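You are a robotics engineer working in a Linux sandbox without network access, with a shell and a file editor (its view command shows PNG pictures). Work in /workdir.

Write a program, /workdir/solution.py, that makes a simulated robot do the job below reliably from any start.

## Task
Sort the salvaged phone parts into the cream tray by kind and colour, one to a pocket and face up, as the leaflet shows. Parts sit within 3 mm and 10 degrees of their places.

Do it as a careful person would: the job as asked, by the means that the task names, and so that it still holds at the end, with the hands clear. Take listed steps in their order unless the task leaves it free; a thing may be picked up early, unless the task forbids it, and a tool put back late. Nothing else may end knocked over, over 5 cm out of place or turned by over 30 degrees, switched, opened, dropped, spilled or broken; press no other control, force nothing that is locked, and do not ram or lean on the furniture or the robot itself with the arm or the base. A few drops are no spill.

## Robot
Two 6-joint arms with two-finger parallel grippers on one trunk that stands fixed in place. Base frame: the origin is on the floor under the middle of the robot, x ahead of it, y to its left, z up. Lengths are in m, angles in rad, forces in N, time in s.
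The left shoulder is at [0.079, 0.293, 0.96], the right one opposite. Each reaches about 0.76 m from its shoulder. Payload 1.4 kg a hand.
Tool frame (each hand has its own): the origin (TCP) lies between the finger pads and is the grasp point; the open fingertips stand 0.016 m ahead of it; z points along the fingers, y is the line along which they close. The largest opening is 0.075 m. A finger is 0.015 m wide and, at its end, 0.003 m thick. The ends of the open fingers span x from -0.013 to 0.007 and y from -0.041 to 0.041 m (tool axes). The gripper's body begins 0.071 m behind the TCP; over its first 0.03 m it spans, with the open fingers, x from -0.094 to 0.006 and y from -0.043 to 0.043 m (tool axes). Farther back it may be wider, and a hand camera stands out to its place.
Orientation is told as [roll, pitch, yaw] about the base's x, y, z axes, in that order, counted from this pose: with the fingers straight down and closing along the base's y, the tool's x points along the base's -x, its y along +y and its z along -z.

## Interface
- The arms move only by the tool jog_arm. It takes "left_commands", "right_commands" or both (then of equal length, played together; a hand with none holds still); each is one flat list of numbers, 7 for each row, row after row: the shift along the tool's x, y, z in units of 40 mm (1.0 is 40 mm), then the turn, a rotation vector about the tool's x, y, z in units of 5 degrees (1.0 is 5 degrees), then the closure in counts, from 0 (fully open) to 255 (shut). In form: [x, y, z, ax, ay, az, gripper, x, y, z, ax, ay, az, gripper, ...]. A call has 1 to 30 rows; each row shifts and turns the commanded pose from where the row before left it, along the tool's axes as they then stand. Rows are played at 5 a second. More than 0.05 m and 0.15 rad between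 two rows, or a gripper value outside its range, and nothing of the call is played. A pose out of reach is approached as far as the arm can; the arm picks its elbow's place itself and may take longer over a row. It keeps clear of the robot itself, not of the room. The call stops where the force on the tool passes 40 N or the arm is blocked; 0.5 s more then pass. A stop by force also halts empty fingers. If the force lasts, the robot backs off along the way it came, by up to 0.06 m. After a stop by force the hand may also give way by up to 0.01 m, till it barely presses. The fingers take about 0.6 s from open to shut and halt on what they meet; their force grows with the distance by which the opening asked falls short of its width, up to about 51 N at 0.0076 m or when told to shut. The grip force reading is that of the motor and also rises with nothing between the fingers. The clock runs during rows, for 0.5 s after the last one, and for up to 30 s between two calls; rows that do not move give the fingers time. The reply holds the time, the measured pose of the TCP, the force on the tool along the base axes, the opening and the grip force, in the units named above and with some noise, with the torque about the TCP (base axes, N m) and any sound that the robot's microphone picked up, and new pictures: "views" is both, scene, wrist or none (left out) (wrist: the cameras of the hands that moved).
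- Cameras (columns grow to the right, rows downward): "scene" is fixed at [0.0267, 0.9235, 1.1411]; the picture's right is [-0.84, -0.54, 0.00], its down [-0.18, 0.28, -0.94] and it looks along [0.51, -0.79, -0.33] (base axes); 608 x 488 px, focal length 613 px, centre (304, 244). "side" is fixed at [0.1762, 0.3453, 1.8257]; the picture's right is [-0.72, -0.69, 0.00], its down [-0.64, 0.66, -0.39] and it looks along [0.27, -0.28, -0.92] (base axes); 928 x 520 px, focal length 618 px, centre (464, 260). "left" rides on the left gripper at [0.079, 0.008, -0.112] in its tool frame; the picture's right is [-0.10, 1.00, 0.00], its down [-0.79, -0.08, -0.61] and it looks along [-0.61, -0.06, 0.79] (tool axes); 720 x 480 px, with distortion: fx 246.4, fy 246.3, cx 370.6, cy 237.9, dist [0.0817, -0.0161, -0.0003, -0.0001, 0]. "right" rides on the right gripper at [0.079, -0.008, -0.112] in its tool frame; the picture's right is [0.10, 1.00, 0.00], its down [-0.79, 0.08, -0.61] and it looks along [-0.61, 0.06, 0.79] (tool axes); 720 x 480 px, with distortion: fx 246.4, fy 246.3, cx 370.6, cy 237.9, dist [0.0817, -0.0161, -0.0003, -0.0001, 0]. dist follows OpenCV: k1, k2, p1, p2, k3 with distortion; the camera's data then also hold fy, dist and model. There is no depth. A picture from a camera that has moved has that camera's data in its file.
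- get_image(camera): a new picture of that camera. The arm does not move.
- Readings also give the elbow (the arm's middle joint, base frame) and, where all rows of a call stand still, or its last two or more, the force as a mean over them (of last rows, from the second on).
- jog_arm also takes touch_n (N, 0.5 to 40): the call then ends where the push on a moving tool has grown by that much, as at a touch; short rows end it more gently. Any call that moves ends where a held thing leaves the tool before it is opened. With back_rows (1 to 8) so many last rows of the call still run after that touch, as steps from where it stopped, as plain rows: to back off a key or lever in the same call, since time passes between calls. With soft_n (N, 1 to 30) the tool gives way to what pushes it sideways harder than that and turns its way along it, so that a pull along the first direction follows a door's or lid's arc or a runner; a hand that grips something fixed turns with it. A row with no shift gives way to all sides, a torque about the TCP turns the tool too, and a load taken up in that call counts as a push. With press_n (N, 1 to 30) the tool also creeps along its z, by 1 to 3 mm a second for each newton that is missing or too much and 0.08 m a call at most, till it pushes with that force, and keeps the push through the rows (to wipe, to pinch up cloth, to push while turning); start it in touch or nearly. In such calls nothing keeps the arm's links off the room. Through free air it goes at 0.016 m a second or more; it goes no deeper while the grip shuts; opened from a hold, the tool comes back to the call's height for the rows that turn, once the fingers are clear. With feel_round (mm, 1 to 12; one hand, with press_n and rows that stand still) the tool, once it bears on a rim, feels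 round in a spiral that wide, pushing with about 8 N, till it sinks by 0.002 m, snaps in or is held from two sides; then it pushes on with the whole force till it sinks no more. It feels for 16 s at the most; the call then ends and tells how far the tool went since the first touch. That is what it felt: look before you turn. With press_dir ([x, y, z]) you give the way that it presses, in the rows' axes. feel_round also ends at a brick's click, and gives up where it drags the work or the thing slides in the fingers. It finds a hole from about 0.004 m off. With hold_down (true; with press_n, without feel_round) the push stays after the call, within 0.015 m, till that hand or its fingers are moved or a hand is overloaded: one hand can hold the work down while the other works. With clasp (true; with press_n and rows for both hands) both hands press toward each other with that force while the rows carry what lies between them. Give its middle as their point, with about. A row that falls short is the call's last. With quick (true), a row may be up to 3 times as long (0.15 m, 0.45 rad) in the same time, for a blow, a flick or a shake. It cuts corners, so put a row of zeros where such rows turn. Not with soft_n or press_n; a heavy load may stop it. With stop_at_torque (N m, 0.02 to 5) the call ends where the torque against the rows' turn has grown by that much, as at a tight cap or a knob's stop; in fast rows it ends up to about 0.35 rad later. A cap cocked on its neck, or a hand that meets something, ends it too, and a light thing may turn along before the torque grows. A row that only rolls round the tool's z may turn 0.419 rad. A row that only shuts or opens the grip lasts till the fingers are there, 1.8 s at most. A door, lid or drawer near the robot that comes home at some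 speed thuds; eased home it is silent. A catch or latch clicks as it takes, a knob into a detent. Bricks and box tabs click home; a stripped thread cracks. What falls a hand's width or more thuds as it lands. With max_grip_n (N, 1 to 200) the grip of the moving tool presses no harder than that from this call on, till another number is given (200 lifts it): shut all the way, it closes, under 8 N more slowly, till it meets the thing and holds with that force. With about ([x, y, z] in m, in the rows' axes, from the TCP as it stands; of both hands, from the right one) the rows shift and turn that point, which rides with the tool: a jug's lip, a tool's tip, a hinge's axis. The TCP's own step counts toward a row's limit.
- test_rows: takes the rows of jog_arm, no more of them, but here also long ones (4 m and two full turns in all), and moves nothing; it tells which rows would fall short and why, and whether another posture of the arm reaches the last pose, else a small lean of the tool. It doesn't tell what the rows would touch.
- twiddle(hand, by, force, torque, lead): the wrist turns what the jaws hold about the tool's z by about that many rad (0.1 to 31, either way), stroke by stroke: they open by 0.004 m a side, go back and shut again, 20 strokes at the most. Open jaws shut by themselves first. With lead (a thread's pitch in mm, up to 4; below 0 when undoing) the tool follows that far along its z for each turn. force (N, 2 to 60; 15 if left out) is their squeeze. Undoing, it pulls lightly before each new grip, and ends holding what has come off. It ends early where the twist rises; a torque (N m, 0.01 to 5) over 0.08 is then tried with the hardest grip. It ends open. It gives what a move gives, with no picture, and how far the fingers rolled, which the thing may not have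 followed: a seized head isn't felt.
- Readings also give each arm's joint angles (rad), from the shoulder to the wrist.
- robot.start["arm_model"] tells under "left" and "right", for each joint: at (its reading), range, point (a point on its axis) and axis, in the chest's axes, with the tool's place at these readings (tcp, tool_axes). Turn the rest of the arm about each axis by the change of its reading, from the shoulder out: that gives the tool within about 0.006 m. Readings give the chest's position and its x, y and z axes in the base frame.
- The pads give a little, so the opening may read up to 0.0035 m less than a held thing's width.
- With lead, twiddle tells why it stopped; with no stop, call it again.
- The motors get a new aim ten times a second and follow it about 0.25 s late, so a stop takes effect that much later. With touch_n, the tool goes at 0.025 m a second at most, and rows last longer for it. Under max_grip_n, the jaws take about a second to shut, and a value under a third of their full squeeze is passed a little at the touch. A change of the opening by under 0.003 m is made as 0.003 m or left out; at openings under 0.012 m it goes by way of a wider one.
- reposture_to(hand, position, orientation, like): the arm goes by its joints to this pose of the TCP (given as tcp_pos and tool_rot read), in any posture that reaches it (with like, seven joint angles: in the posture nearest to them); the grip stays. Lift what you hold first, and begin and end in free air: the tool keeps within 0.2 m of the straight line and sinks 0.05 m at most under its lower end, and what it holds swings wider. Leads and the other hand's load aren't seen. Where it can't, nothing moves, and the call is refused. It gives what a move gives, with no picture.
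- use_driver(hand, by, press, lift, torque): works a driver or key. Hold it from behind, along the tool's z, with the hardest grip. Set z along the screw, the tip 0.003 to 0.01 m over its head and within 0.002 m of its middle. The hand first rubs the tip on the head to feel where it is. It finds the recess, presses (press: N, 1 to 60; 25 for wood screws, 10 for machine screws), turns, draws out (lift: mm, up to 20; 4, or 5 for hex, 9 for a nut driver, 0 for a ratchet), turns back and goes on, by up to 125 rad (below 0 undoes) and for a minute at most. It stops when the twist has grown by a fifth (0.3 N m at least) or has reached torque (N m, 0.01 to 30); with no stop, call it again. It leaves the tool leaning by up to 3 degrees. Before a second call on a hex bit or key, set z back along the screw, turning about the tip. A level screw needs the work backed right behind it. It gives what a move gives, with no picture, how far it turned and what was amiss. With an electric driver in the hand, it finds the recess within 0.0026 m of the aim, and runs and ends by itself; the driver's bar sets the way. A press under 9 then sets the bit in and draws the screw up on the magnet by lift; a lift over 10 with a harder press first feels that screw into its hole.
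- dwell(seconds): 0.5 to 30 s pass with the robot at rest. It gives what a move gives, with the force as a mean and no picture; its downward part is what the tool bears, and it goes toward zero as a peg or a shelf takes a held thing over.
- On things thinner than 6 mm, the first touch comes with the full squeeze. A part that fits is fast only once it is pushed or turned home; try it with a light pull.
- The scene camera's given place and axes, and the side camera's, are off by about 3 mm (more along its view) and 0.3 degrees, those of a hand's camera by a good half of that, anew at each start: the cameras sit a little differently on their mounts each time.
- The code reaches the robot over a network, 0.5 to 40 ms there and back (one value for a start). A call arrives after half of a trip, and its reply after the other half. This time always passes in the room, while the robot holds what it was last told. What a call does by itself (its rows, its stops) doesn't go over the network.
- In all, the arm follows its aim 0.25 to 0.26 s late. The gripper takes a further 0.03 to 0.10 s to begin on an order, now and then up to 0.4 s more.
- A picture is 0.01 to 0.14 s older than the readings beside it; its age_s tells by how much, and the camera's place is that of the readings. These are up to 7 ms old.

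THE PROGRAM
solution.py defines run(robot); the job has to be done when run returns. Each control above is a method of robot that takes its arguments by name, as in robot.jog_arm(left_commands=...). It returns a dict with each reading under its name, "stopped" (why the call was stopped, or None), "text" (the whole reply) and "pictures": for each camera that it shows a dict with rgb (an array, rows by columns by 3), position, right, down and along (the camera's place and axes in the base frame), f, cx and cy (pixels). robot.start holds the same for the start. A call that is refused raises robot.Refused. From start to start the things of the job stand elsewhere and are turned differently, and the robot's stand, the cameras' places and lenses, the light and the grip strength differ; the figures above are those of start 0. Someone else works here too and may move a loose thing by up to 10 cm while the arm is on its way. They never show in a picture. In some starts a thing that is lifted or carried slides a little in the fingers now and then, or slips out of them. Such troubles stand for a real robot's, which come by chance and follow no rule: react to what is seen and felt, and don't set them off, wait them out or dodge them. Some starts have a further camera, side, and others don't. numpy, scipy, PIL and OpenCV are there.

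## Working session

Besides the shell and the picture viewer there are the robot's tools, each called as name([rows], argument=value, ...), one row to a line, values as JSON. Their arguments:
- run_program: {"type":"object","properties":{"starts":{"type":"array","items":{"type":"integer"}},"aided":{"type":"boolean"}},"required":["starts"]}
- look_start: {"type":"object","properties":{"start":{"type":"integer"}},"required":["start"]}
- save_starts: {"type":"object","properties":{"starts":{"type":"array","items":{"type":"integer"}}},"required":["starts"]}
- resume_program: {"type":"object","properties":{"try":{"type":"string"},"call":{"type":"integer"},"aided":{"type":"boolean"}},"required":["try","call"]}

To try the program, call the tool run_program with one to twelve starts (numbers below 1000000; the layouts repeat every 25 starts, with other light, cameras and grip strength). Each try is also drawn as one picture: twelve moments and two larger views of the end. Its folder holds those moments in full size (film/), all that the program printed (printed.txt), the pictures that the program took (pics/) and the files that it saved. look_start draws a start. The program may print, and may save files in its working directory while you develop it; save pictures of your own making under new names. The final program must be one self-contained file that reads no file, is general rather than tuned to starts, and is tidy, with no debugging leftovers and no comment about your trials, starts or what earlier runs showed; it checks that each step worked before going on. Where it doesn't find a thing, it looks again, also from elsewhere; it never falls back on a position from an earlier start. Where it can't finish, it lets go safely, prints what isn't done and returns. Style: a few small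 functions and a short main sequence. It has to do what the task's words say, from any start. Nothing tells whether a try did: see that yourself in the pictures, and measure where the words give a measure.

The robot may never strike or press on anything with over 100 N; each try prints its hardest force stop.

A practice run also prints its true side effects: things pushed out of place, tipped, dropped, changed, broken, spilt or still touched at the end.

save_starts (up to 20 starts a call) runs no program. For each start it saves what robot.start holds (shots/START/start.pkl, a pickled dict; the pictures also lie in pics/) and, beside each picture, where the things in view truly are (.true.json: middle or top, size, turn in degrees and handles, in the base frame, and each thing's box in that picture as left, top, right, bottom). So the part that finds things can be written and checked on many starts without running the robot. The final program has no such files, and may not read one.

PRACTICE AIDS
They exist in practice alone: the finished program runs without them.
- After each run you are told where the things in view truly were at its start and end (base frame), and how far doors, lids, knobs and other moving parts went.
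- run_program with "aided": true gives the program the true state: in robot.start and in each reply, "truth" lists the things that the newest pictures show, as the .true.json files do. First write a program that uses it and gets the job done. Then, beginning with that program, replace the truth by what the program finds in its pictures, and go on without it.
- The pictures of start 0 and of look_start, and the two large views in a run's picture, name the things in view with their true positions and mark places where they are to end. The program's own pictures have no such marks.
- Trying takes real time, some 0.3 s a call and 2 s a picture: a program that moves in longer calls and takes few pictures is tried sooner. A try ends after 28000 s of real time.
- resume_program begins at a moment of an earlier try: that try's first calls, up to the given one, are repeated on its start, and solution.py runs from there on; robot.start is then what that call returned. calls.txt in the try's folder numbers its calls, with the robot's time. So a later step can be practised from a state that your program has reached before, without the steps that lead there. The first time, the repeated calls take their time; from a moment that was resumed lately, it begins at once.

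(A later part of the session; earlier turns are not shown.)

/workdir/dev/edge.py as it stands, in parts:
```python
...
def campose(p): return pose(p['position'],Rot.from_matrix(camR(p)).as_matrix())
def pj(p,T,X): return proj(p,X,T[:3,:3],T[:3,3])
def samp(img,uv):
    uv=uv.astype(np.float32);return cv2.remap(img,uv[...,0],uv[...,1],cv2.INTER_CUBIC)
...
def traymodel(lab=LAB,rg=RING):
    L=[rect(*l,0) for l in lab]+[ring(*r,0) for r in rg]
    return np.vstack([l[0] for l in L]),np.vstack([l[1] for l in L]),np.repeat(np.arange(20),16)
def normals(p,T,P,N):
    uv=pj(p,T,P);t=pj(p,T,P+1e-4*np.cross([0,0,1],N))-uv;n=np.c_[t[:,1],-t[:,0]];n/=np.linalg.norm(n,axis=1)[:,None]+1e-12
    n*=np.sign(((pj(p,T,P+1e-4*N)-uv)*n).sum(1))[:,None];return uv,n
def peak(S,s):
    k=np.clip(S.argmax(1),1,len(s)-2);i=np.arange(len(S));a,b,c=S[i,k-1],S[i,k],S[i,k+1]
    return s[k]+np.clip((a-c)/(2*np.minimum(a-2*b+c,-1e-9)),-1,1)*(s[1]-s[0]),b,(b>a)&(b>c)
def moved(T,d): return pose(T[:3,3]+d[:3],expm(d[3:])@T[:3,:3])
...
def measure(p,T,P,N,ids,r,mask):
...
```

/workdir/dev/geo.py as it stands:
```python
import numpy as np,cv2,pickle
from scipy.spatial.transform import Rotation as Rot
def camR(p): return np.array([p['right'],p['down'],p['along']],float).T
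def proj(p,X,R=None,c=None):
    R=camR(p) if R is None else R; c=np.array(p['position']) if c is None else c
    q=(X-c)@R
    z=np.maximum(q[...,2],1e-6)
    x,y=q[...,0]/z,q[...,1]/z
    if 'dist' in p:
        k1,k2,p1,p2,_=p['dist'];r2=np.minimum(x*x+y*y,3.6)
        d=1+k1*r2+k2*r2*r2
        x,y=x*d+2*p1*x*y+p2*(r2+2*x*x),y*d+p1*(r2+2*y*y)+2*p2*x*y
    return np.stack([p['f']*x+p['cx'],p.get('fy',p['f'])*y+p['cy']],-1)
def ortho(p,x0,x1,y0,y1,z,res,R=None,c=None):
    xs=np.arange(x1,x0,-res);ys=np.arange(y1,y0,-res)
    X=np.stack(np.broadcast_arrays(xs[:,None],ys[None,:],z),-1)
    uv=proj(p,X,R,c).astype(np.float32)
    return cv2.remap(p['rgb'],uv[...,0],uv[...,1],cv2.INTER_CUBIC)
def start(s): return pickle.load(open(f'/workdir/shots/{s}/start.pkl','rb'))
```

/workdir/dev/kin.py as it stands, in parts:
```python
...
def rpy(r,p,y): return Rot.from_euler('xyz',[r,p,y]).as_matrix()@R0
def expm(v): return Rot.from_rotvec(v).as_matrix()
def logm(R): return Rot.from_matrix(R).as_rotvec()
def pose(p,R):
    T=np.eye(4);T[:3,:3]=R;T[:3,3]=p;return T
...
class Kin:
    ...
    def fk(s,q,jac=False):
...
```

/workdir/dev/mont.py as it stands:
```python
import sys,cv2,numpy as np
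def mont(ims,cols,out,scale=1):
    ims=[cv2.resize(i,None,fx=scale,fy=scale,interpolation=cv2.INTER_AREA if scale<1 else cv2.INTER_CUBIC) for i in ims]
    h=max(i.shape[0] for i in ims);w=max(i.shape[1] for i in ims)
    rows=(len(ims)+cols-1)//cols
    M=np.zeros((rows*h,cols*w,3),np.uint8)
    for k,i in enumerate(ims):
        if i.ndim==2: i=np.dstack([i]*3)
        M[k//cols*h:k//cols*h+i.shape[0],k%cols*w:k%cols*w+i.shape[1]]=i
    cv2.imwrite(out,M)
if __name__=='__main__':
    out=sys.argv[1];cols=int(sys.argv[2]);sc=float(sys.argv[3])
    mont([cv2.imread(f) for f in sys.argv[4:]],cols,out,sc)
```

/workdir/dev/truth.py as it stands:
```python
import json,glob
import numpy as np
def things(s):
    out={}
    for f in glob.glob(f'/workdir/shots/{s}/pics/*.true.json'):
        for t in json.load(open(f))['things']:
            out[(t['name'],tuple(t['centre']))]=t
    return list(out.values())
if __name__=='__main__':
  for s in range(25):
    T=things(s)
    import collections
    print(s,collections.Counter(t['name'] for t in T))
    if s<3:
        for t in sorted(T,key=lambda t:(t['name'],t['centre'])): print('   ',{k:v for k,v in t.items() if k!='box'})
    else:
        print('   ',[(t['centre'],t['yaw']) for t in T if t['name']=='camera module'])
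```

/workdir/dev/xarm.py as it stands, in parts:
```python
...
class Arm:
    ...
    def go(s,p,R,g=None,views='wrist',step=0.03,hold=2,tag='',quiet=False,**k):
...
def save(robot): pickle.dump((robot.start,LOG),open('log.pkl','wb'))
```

View /workdir/dev/m1.png

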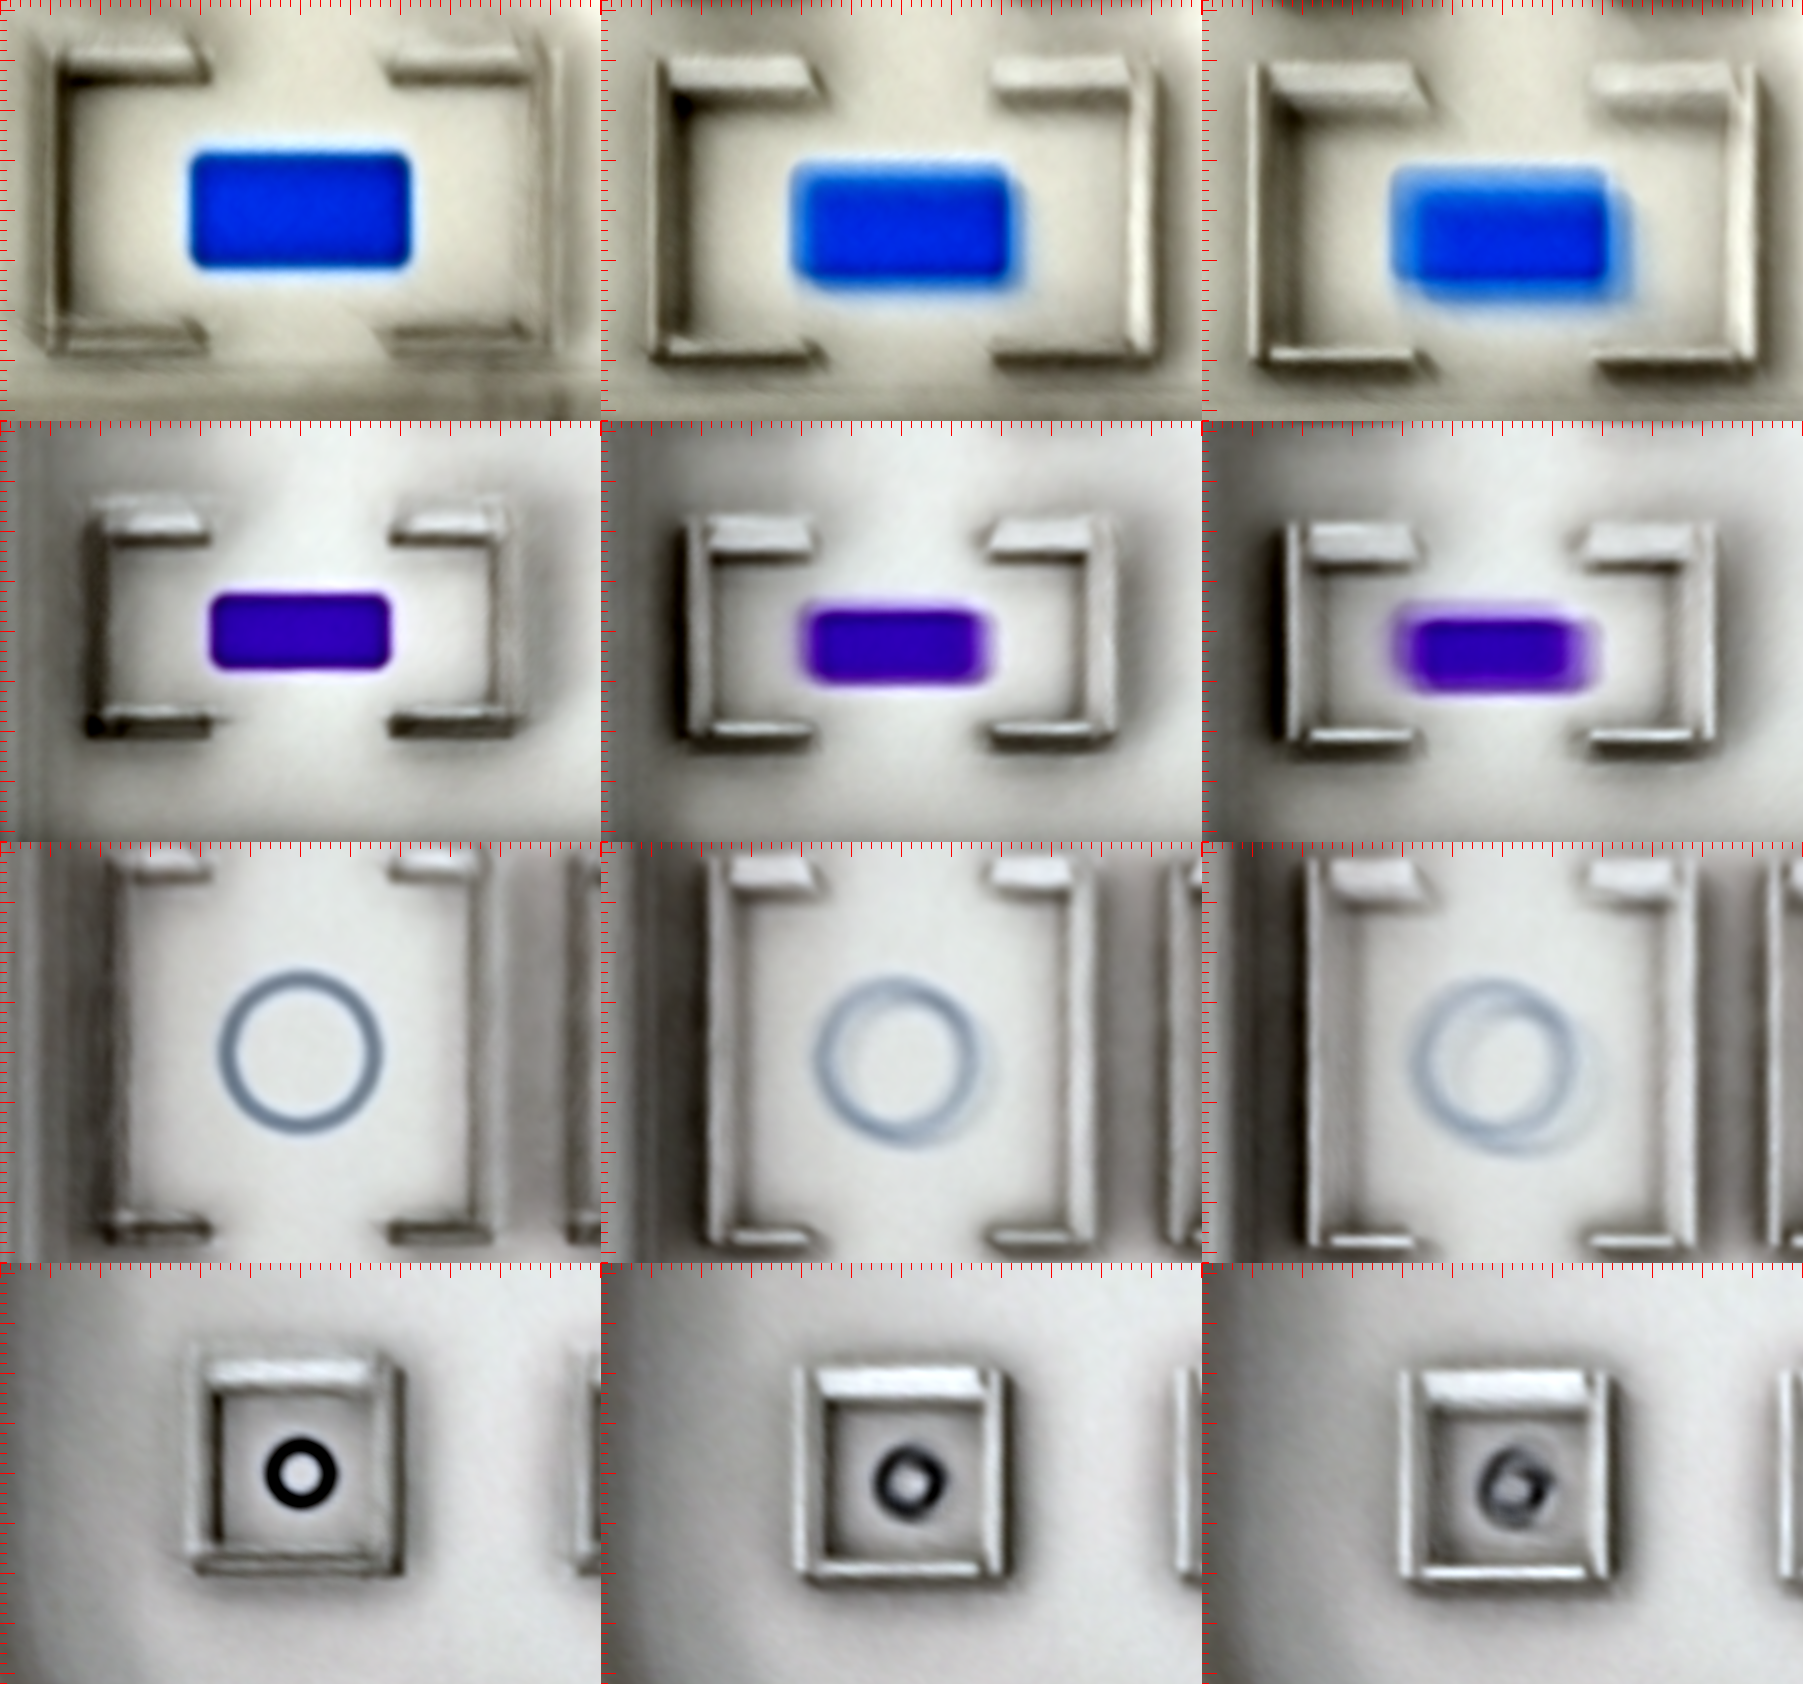

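```bash
cd /workdir/dev; cat > t10.py <<'E'
from edge import *
import pickle
from scipy.optimize import least_squares
st,LOG=pickle.load(open('/workdir/runs/006_start2/log.pkl','rb'))
V=[v for v in pickle.load(open('trayviews.pkl','rb')) if np.median(np.abs(v['e'][v['ok']]))<0.12 and v['ok'].sum()>90]
KK={h:Kin(st,h) for h in('left','right')}
def play(h):
    b=np.zeros(6);q=None;out={}
    for i,l in enumerate(LOG):
        if l['h']!=h: continue
        if q is not None: b=np.clip(b+(l['mq']-q)/0.004,-1,1)
        q=l['mq'];out[i]=b
    return out
B={**play('left'),**play('right')}
def tq(K,q):
    T,J=K.fk(q,True);c=T[:3,:3]@[-0.044,0,-0.15];return J[2]+np.cross(J[3:].T,c)[:,2]
def pred(x,h,i,X):
    l=LOG[i];K=KK[h];y=x[4:28] if h=='left' else x[28:52]
    q=l['mq']+y[:6]+y[6:12]*B[i]*UB+y[12:18]*tq(K,l['mq'])*UG
    return K.fk(q)@X@pose(y[18:21],expm(y[21:24]))
sig=np.r_[[.01,.01,.01,.003],np.tile(np.r_[[.05]*6,[.005]*6,[.03]*6,[.002]*3,[.003]*3],2)]
for UB,UG in[(0,0),(1,0),(1,1)]:
    def res(x,raw=False):
        O=pose(np.array([0.4807,0.0606,0.723])+x[:3],expm([0,0,x[3]]));r=[]
        for v in V:
            A=pred(x,v['h'],v['i'],v['X']);T=O@v['T'];r.append(np.r_[(T-A)[:3,3],logm(T[:3,:3]@A[:3,:3].T)])
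        if raw: return np.array(r)
        return np.r_[(np.array(r)/[5e-4,5e-4,5e-4,2e-3,2e-3,2e-3]).ravel(),x/sig]
    r=least_squares(res,np.zeros(52));x=r.x
    print(UB,UG,'rms',res(x,1).std(0)*1e3,'tray',x[:4]*1e3);print(x[4:].reshape(8,6)*1e3)
O=pose(np.array([0.4807,0.0606,0.723])+x[:3],expm([0,0,x[3]]))
out=[]
for i,l in enumerate(LOG):
    h=l['h']
    if h in l['o']['pictures']:
        p=l['o']['pictures'][h];X=np.linalg.inv(KK[h].fk(l['mq']))@campose(p)
        out.append(dict(i=i,h=h,tag=l['tag'],pc=p,T=np.linalg.inv(O)@pred(x,h,i,X),mask=cv2.imread(f'mask_{h}.png',0)))
        if i in(27,28,74):print((np.linalg.inv(pose(l['o'][h+'_tcp_pos'],rpy(*l['o'][h+'_tool_rot'])))@campose(p))*1000)
pickle.dump((O,out),open('allviews.pkl','wb'))
from t9 import comp
from mont import mont
ims=[]
for tag,c in(('lmat',(0.47,0.36)),('rmat',(0.47,-0.29))):
    W=[v for v in out if v['tag']==tag]
    from geo import ortho
    for v in(W[0],W[2],W[4]):
        T=O@v['T'];ims.append(ortho(v['pc'],c[0]-.19,c[0]+.19,c[1]-.13,c[1]+.13,0.723,0.0004,T[:3,:3],T[:3,3])[...,::-1])
mont(ims,3,'m1.png',0.9)
E
time python3 t10.py
```

```text
0 0 rms [0.608 0.964 0.726 2.63  2.278 4.216] tray [-5.976  6.815 -0.482  7.494]
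[[-14.325   1.99   19.9     1.535  13.644 -45.932]
 [ -0.     -0.      0.     -0.      0.      0.   ]
 [ -0.     -0.     -0.     -0.     -0.      0.   ]
 [  0.89   -1.963   0.82   -1.071  -0.971  -0.635]
 [ 12.018  -5.612  33.367 -49.592  -2.273   8.947]
 [  0.      0.      0.      0.      0.     -0.   ]
 [ -0.     -0.     -0.     -0.      0.     -0.   ]
 [  2.117  -1.388  -4.008  -3.965   1.486   0.473]]
1 0 rms [0.427 0.617 0.635 2.172 2.099 3.355] tray [-4.926  7.028  1.893  7.431]
[[-15.497   3.517  13.582   5.564  13.131 -47.65 ]
 [ -2.808   0.696  -0.462   0.505  -1.603  -2.332]
 [  0.      0.     -0.     -0.     -0.      0.   ]
 [  0.642  -0.648  -0.269  -1.013  -1.22   -0.846]
 [ 14.136  -9.082  27.273 -40.743  -0.778   9.833]
 [ -2.662   0.532  -1.244  -0.484  -0.132   0.241]
 [ -0.      0.     -0.      0.     -0.     -0.   ]
 [  1.346  -1.379  -3.304  -2.365   1.47    0.723]]
1 1 rms [0.333 0.606 0.604 1.983 1.552 3.278] tray [-5.695  6.85   4.444  7.49 ]
[[-13.865 -16.86   10.128  11.656  14.392 -45.854]
 [ -2.553   0.618   0.055   0.084  -1.074  -2.202]
 [  0.    -29.209 -16.968 -60.805  -6.202  -0.382]
 [  0.801  -0.935   0.074  -0.749  -1.987  -1.538]
 [ 14.872 -18.914  22.147 -34.824  -0.695  10.458]
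 [ -2.615   0.616  -0.936  -0.567  -0.097   0.27 ]
 [ -0.     -7.641 -22.067  -6.571   0.641   0.006]
 [  1.224  -1.393  -3.485  -2.453   1.329   0.658]]
[[ -96.929 -786.309 -610.182   79.885]
 [ 995.291  -75.845  -60.367    7.993]
 [   1.188 -613.16   789.958 -112.862]
 [   0.       0.       0.    1000.   ]]
[[ -96.603 -787.602 -608.565   79.934]
 [ 995.323  -76.583  -58.883    7.837]
 [  -0.23  -611.407  791.316 -112.986]
 [   0.       0.       0.    1000.   ]]
[[  98.088 -787.203 -608.843   78.951]
 [ 995.176   78.666   58.617   -6.394]
 [   1.752 -611.656  791.122 -112.919]
 [   0.       0.       0.    1000.   ]]
real	0m5.619s
user	0m6.451s
sys	0m0.568s
```

View /workdir/dev/m1.png

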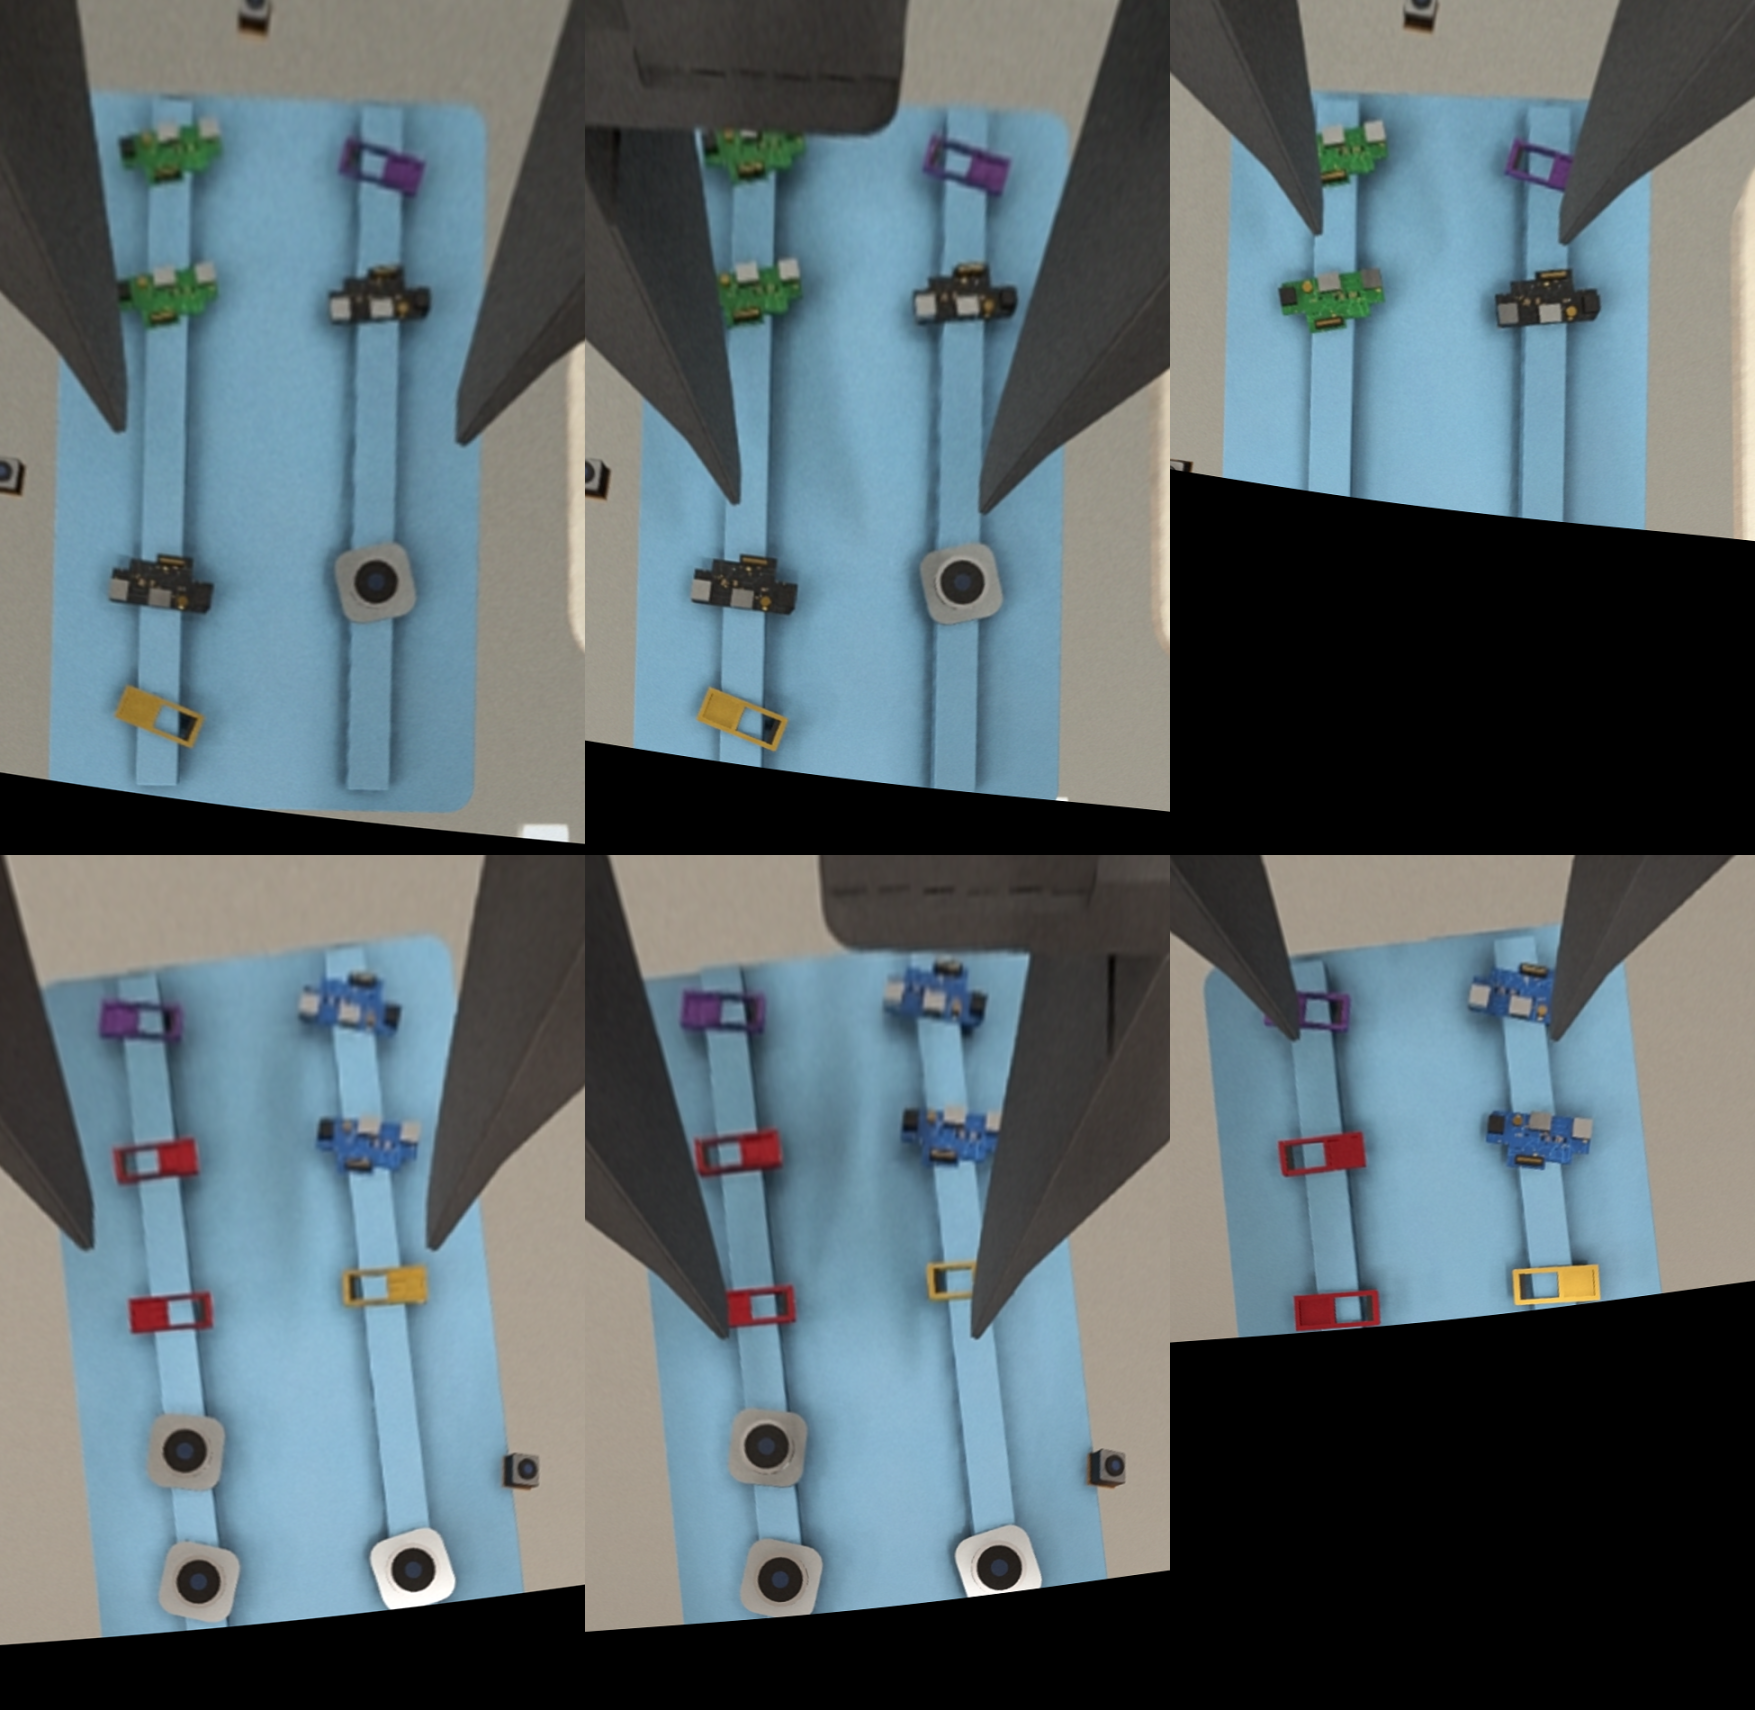

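```bash
cd /workdir/dev; cat > t11.py <<'E'
from edge import *
import pickle
from scipy.optimize import least_squares
from scipy.sparse import lil_matrix
O,V=pickle.load(open('allviews.pkl','rb'))
V=[v for v in V if v['tag'] in('lmat','rmat','tray')]
lab=[(x,y,11.45,21.9) for x in(86.9,47.8) for y in(100.3,0,-100.3)]+[(x,y,7.6,17.9) for x in(-7.35,-42.45,-77.55) for y in(-65.2,-124.35)]
rg=[(x,y,7.3) for x in(-17.4,-68.55) for y in(43.1,-3.05)]+[(x,y,2.75) for x in(-17.4,-68.55) for y in(135.5,97.3)]
TP,TN,ids=traymodel(lab,rg)
def matmodel(g,c):
    L,W,r,zt,zb=g[:5];P=[];N=[]
    for s in(1,-1):
        for t in np.linspace(-.9,.9,40):P+=[(t*L/2,s*W/2)];N+=[(0,s)]
        for t in np.linspace(-.85,.85,30):P+=[(s*L/2,t*W/2)];N+=[(s,0)]
        for u in(1,-1):
            for a in np.linspace(.2,1.37,5):n=(s*np.cos(a),u*np.sin(a));P+=[(s*(L/2-r)+r*n[0],u*(W/2-r)+r*n[1])];N+=[n]
    R=expm([0,0,c[2]*1e-3]);P=np.c_[np.array(P),np.zeros(len(P))]@R.T+[c[0],c[1],0];N=np.c_[np.array(N),np.zeros(len(N))]@R.T
    return P*1e-3,N
def sil(g,P,N,T):
    P=P.copy();P[:,2]=np.where(((T[:3,3]-P)*N).sum(1)>0,g[4],g[3])*1e-3;return P
def meas(v,P,N,r):
    p=v['pc'];img=cv2.GaussianBlur(p['rgb'].astype(np.float32),(0,0),0.8);img=(img[...,2]-img[...,0])/(img[...,2]+img[...,0]+10)
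    uv,n=normals(p,v['T'],P,N);s=np.arange(-r,r+.1,.5);d,b,ok=peak(-np.gradient(samp(img,uv[:,None]+s[:,None]*n[:,None]),axis=1)*2,s)
    u=np.clip(np.round(uv).astype(int),0,[719,479]);ok&=(b>0.035)&(uv>r+2).all(1)&(uv<[718-r,478-r]).all(1)&(v['mask'][u[:,1],u[:,0]]==0)&((P-v['T'][:3,3])@v['T'][:3,2]>0.02)
    return uv+d[:,None]*n,n,ok
Oi=np.linalg.inv(O);c0=(Oi@[0.47-0.0,0.363,0,1])[:2]*1e3;c1=(Oi@[0.465,-0.286,0,1])[:2]*1e3
g=np.r_[318,187,13,-2,-5,c0,-25,c1,100]
for v in V: v['T0']=v['T']
for r in(16,10,5,3,2,2):
    for v in V:
        v['mt']=measure(v['pc'],v['T'],TP,TN,ids,min(r,3),v['mask'])
        v['mm']=[]
        for c in(g[5:8],g[8:11]):
            P,N=matmodel(g,c);v['mm'].append(meas(v,sil(g,P,N,v['T']),N,r))
    def res(x,split=False):
        out=[];M=[matmodel(x,x[5:8]),matmodel(x,x[8:11])]
        for k,v in enumerate(V):
            T=moved(v['T'],x[11+6*k:17+6*k]*1e-3);m,n,ok=v['mt'];rr=[((m-pj(v['pc'],T,TP))*n).sum(1)[ok]]
            for (P,N),(m,n,ok) in zip(M,v['mm']): rr.append(((m-pj(v['pc'],T,sil(x,P,N,v['T'])))*n).sum(1)[ok])
            rr.append(np.r_[(T-v['T0'])[:3,3]/1e-3,logm(T[:3,:3]@v['T0'][:3,:3].T)/4e-3]*0.2*(1 if r<6 else 10))
            out.append(np.concatenate(rr))
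        return out if split else np.concatenate(out)
    x=np.r_[g,np.zeros(6*len(V))];sp=res(x,1);S=lil_matrix((sum(map(len,sp)),len(x)));a=0
    for k,s_ in enumerate(sp): S[a:a+len(s_),:11]=1;S[a:a+len(s_),11+6*k:17+6*k]=1;a+=len(s_)
    from scipy.optimize._numdiff import approx_derivative
    for it in range(4):
        e=res(x);J=approx_derivative(res,x,'2-point',abs_step=1e-3,sparsity=S).tocsr();w=1/(1+(e/(0.15*r))**2)
        H=(J.T@J.multiply(w[:,None])).toarray()+np.eye(len(x))*1e-3;
        if r>6:H[2:5,2:5]+=np.eye(3)*1e6
        x=x-np.linalg.solve(H,J.T@(w*e))
    g=x[:11];print(r,g,np.median(np.abs(e)))
    for k,v in enumerate(V): v['T']=moved(v['T'],x[11+6*k:17+6*k]*1e-3)
for v,s_ in zip(V,res(np.r_[g,np.zeros(6*len(V))],1)):
    v['med']=np.median(np.abs(s_));v['n']=len(s_)
print([(v['i'],v['n'],round(v['med'],2)) for v in V])
pickle.dump((O,V,g),open('allviews2.pkl','wb'))
E
time python3 t11.py
```

```text
16 [ 314.036  186.319   13.      -2.001   -5.002  -11.509  300.859  -28.167  -15.365 -346.74   103.409] 0.36021784785482175
10 [ 315.343  185.666   13.      -2.002   -5.002  -12.091  299.657  -27.08   -15.474 -345.735  100.46 ] 0.2355331893232412
5 [ 320.399  189.452   12.936   -4.313   -6.316  -10.721  301.907  -25.376  -14.226 -349.302   98.261] 0.15709928340333898
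3 [ 321.421  190.379   12.742   -4.74    -6.598  -10.18   302.61   -25.072  -13.922 -350.149   96.922] 0.14277742263020443
2 [ 321.347  190.4     12.63    -4.71    -6.609  -10.1    302.601  -24.553  -13.859 -350.168   96.249] 0.12207136076969188
2 [ 321.035  190.271   12.572   -4.649   -6.57   -10.023  302.497  -24.282  -13.787 -350.033   96.134] 0.11937703318287511
[(1, 167, np.float64(0.23)), (2, 158, np.float64(0.22)), (3, 129, np.float64(0.29)), (4, 112, np.float64(0.29)), (5, 69, np.float64(0.14)), (6, 71, np.float64(0.14)), (7, 63, np.float64(0.09)), (8, 93, np.float64(0.1)), (9, 73, np.float64(0.15)), (10, 68, np.float64(0.15)), (11, 95, np.float64(0.16)), (12, 106, np.float64(0.24)), (13, 82, np.float64(0.15)), (14, 142, np.float64(0.32)), (15, 108, np.float64(0.26)), (16, 180, np.float64(0.36)), (17, 143, np.float64(0.33)), (18, 224, np.float64(0.36)), (19, 204, np.float64(0.35)), (20, 144, np.float64(0.23)), (21, 229, np.float64(0.19)), (22, 163, np.float64(0.34)), (23, 113, np.float64(0.25)), (24, 62, np.float64(0.14)), (25, 80, np.float64(0.15)), (26, 126, np.float64(0.11)), (27, 390, np.float64(0.11)), (28, 399, np.float64(0.08)), (29, 384, np.float64(0.12)), (30, 349, np.float64(0.11)), (31, 348, np.float64(0.11)), (32, 273, np.float64(0.13)), (33, 183, np.float64(0.13)), (34, 171, np.float64(0.09)), (35, 154, np.float64(0.1)), (36, 101, np.float64(0.1)), (37, 69, np.float64(0.1)), (38, 61, np.float64(0.1)), (39, 378, np.float64(0.07)), (40, 343, np.float64(0.1)), (41, 263, np.float64(0.06)), (42, 257, np.float64(0.06)), (43, 344, np.float64(0.08)), (44, 259, np.float64(0.06)), (45, 232, np.float64(0.07)), (46, 354, np.float64(0.07)), (47, 407, np.float64(0.1)), (58, 118, np.float64(0.4)), (59, 111, np.float64(0.19)), (60, 78, np.float64(0.14)), (61, 146, np.float64(0.1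)), (62, 99, np.float64(0.1)), (63, 64, np.float64(0.11)), (64, 63, np.float64(0.11)), (65, 83, np.float64(0.17)), (66, 71, np.float64(0.1)), (67, 136, np.float64(0.14)), (68, 98, np.float64(0.11)), (69, 124, np.float64(0.22)), (70, 100, np.float64(0.21)), (71, 173, np.float64(0.23)), (72, 169, np.float64(0.38)), (73, 329, np.float64(0.1)), (74, 389, np.float64(0.12)), (75, 408, np.float64(0.09)), (76, 269, np.float64(0.12)), (77, 277, np.float64(0.1)), (78, 129, np.float64(0.1)), (79, 133, np.float64(0.09)), (80, 415, np.float64(0.1))]
real	0m13.032s
user	0m11.871s
sys	0m1.352s
```

```bash
cd /workdir/dev; cat > t12.py <<'E'
from edge import *
from mont import mont
import pickle,json
from truth import things
O,V,g=pickle.load(open('allviews2.pkl','rb'))
T=things(2)
# world->tray frame by matching mats: use shift
def best(name,c,yaw,z,k=0,hx=0.016,hy=0.027,res=0.00008,vert=3):
    R=expm([0,0,np.radians(yaw+90)]);c=np.r_[c,z]
    xs=hx-np.arange(int(2*hx/res+1.5))*res;ys=hy-np.arange(int(2*hy/res+1.5))*res
    X=np.stack(np.broadcast_arrays(xs[:,None],ys[None,:],0),-1)@R.T+c;C=[]
    for v in V:
        uv=pj(v['pc'],v['T'],X[::20,::20]).astype(np.float32)
        if cv2.remap(1-v['mask'],uv[...,0],uv[...,1],cv2.INTER_NEAREST).min()==0: continue
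        d=c-v['T'][:3,3];a=np.linalg.norm(uv[0,0]-uv[-1,0])*np.linalg.norm(uv[0,0]-uv[0,-1]);C.append((a*(abs(d[2])/np.linalg.norm(d))**vert,v['i'],v,d))
    _,i,v,d=sorted(C,key=lambda t:-t[0])[k]
    uv=pj(v['pc'],v['T'],X).astype(np.float32)
    A=cv2.remap(v['pc']['rgb'],uv[...,0],uv[...,1],cv2.INTER_LANCZOS4)[...,::-1].copy()
    for k in range(-40,41):
        L=14 if k%5==0 else 6
        a=int(round(hx/res-k*0.001/res));b=int(round(hy/res-k*0.001/res))
        cv2.line(A,(0,a),(L,a),(0,0,255));cv2.line(A,(b,0),(b,L),(0,0,255))
    d=-R.T@d/abs(d[2]);cv2.putText(A,'%d cam dir up %.2f left %.2f'%(i,d[0],d[1]),(30,A.shape[0]-10),0,0.6,(0,0,255),2)
    return A
if __name__=='__main__':
  ims=[]
  sel=[([0.532,0.406],99),([0.409,0.408],-97),([0.351,0.409],-112),([0.459,-0.243],-87),([0.345,-0.346],-73)]
  for c,y in sel:
    for k in range(3): ims.append(best('',np.array(c)-[0.4807,0.0606],y,0.0035,k,hx=0.016 if y!=-73 else 0.019,res=0.00009))
  mont(ims,3,'m1.png')
E
python3 t12.py
```

```text
(no output)
```

View /workdir/dev/m1.png

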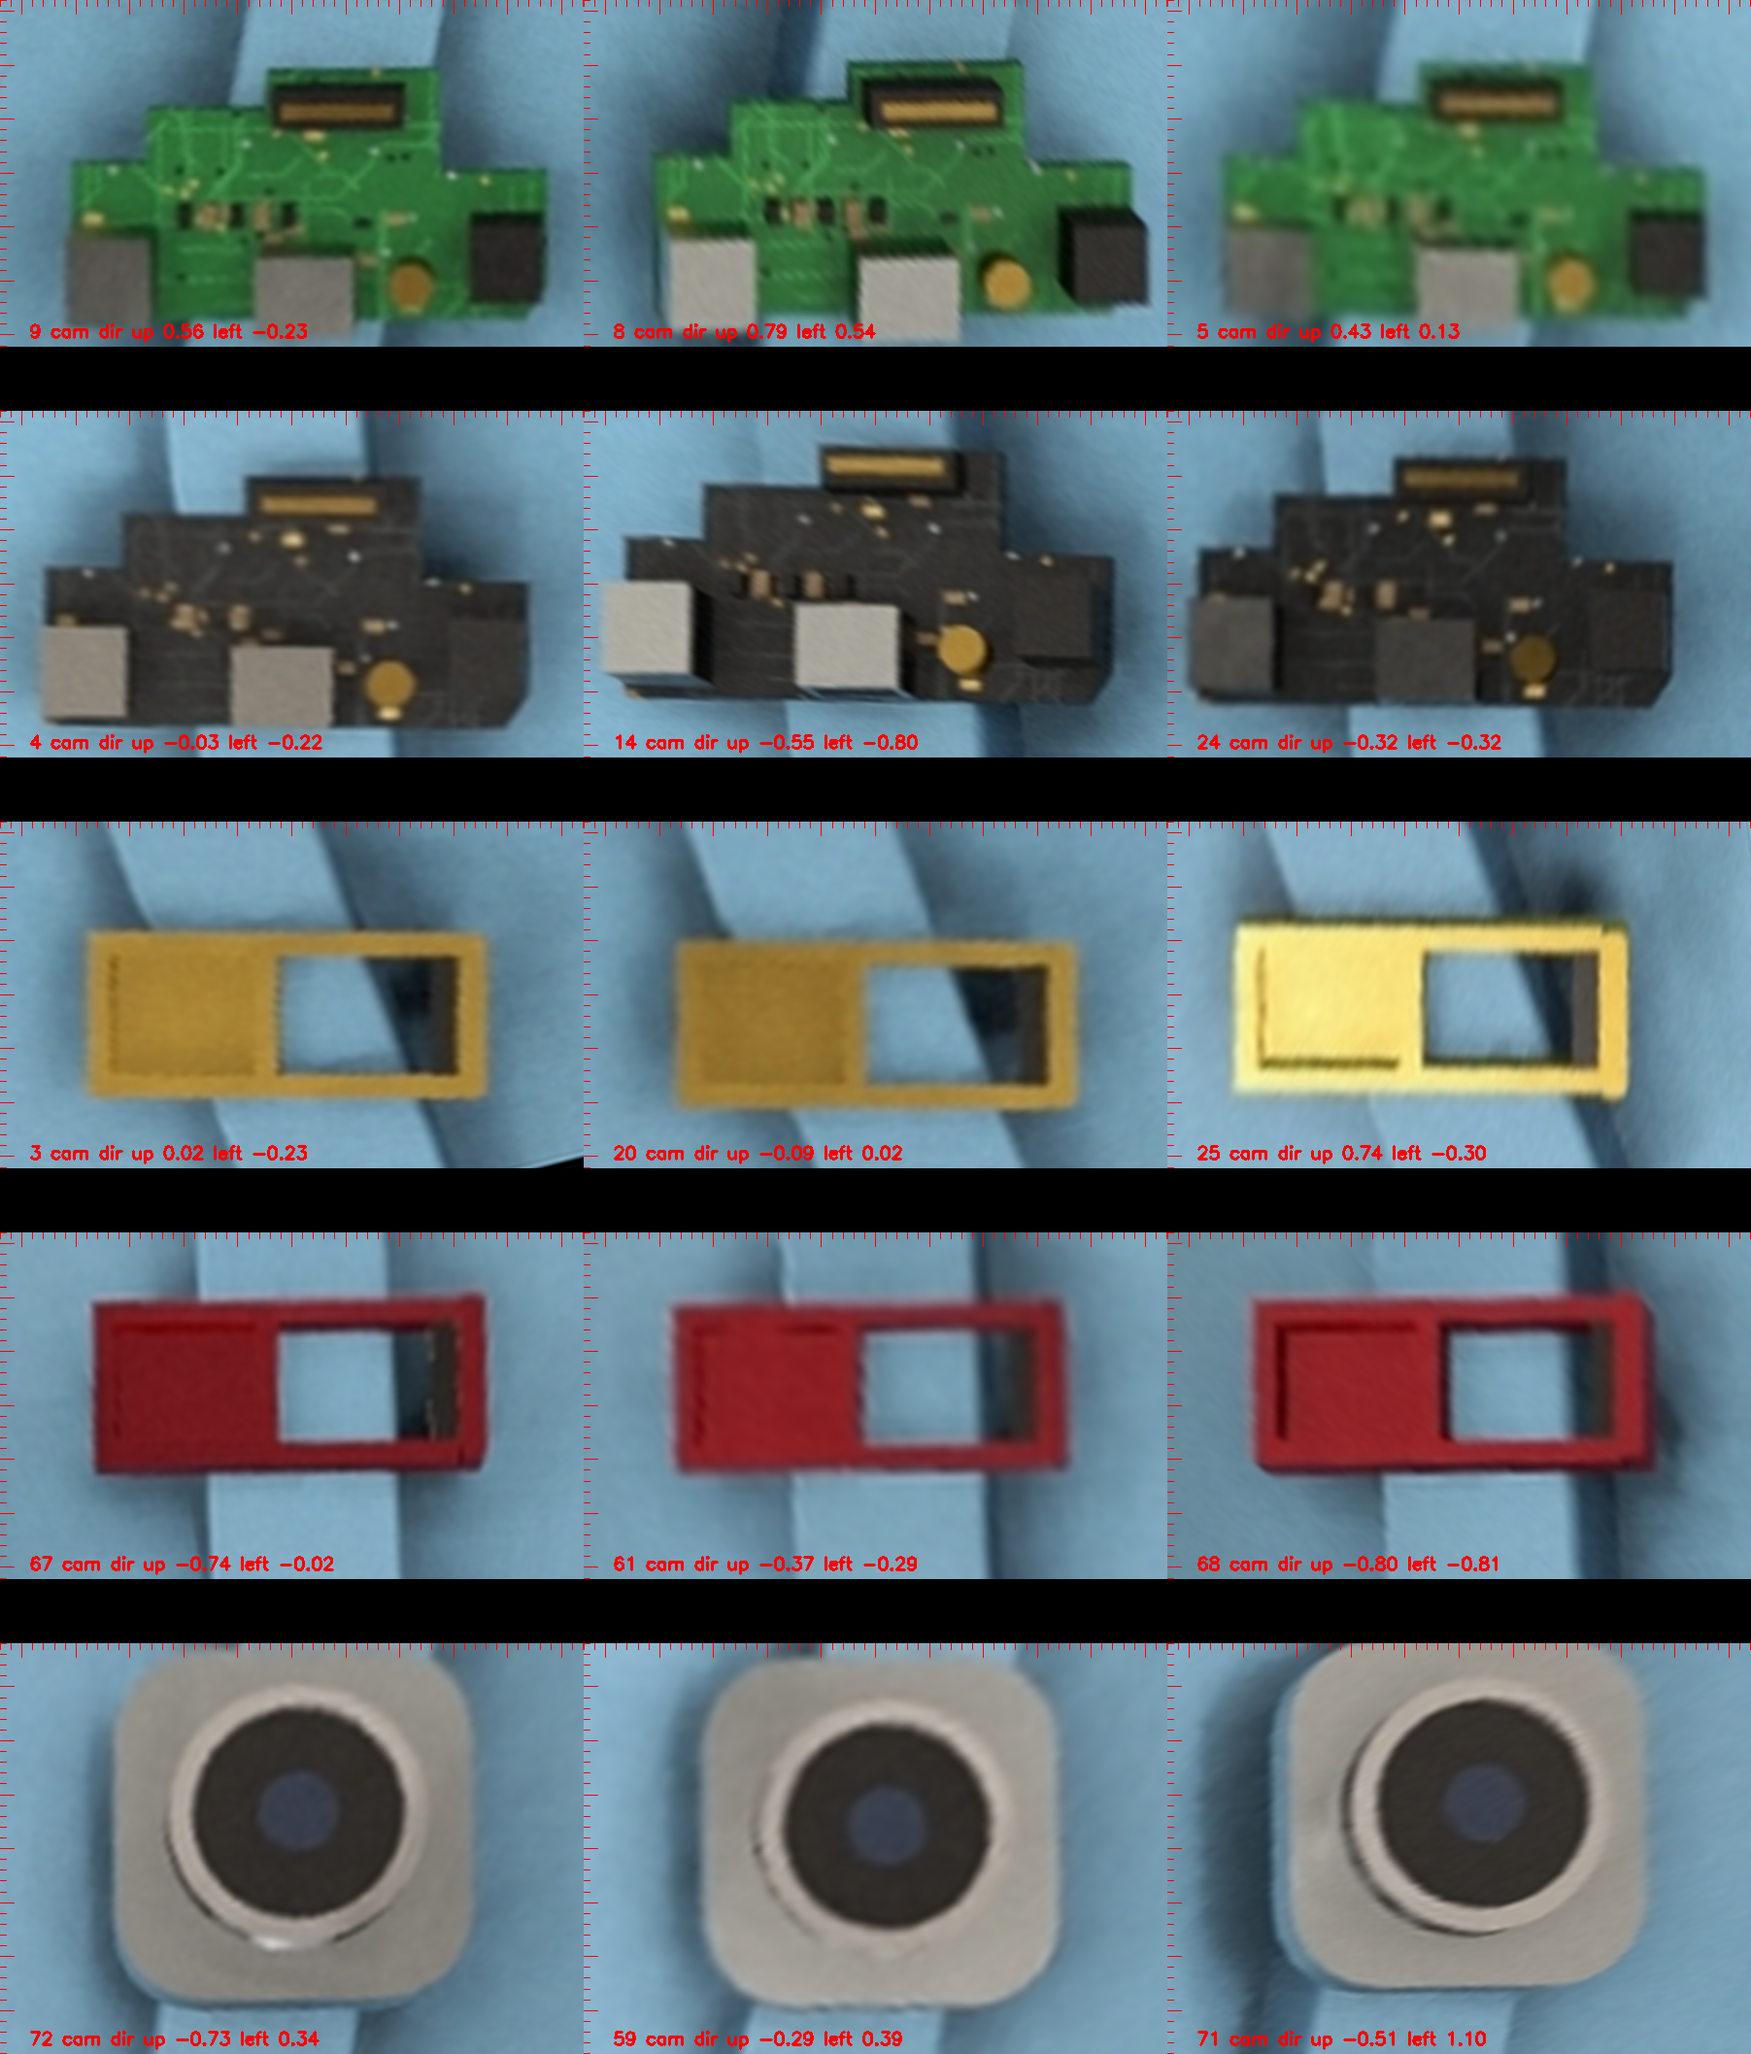

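```bash
cd /workdir/dev; cat > t13.py <<'E'
from edge import *
from geo import start
from mont import mont
ims=[]
for s in range(8):
    st=start(s);row=[]
    for h in('left','right'):
        p=st['pictures'][h];X=np.linalg.inv(Kin(st,h).T0)@campose(p)
        print(s,h,X[:3,3]*1e3,logm(X[:3,:3]),end=' | ')
        T=np.linalg.inv(np.linalg.inv(X))
        im=cv2.resize(p['rgb'][185:245,285:465,::-1],None,fx=5,fy=5,interpolation=cv2.INTER_CUBIC)
        for y in(-.0375,.0375):
            for x in(0,0.007):
                u=pj(p,X,np.array([x,y,0.016]));cv2.circle(im,tuple(((u-[285,185]+0.5)*5).astype(int)),2,(0,0,255),-1)
        ims.append(im)
    print()
mont(ims[:10],2,'m1.png')
E
python3 t13.py; cd ..; cat > solution.py <<'E'
import sys; sys.path.insert(0,'/workdir/dev')
from xarm import *
def run(robot):
    L=Arm(robot,'left');Rr=Arm(robot,'right')
    k=dict(quiet=True)
    Rr.go([0.3,-0.45,0.95],rpy(0,0,0),views='none',**k)
    L.go([0.5,0.12,0.85],rpy(0,-0.4,0),**k)
    L.go([0.5,0.12,0.79],rpy(0,-0.4,0),tag='j',**k)
    q0=L.q.copy();sc=np.array([1,1.5,1.5,1.5,1,1.5])*1e-3*np.array([1,-1,1,1,1,1])
    for d in list(range(2,20,2))+list(range(20,44))+list(range(42,22,-2))+list(range(22,-1,-1)):
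        T=L.K.fk(q0+d*sc);L.go(T[:3,3],T[:3,:3],tag='j',hold=0,**k)
    # touches on the tray floor between the board pockets / between the module pockets
    for t,x,y in[(0.0,0.437,0.177),(0.2,0.437,0.177),(0.4,0.437,0.177),(0.6,0.437,0.177),(0.3,0.548,0.11),(0.5,0.548,0.11),(0.7,0.548,0.11)]:
        R=rpy(-0.03,-t,0.03);tip=np.array([x,y-0.008,0.727])-R@[0.003,0,0.016]
        L.go(tip+[0,0,0.04],R,g=235,tag='up',**k)
        for dz in[0.012,0.006,0.002,-0.002,-0.006,-0.010]:
            L.go(tip+[0,0,dz],R,tag='touch',step=0.004)
        L.go(tip+[0,0,0.04],R,views='none',**k)
    o=robot.reposture_to(hand='left',position=[0.45,0.15,0.82],orientation=[0,-0.3,0]);print(o['text'])
    save(robot)
E
```

```text
0 left [  79.858    7.067 -112.432] [-0.497 -0.547  1.603] | 0 right [  79.566   -7.419 -112.761] [-0.534 -0.484  1.417] | 
1 left [  78.362    8.681 -112.702] [-0.497 -0.545  1.602] | 1 right [  77.932   -7.955 -112.735] [-0.534 -0.482  1.416] | 
2 left [  80.162    7.711 -112.345] [-0.496 -0.549  1.601] | 2 right [  79.292   -6.821 -112.825] [-0.533 -0.485  1.415] | 
3 left [  78.014    7.341 -112.336] [-0.497 -0.549  1.602] | 3 right [  79.003   -8.789 -112.814] [-0.533 -0.485  1.416] | 
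4 left [  78.637    9.139 -112.712] [-0.498 -0.549  1.601] | 4 right [  77.718   -7.588 -113.041] [-0.535 -0.485  1.415] | 
5 left [  78.811    7.176 -112.72 ] [-0.496 -0.547  1.603] | 5 right [  79.584   -7.706 -112.859] [-0.534 -0.484  1.417] | 
6 left [  80.128    7.715 -112.716] [-0.495 -0.546  1.6  ] | 6 right [  79.213   -6.716 -112.77 ] [-0.532 -0.483  1.414] | 
7 left [  78.089    7.299 -112.151] [-0.499 -0.547  1.603] | 7 right [  78.868   -8.676 -112.477] [-0.536 -0.484  1.416] | 
```

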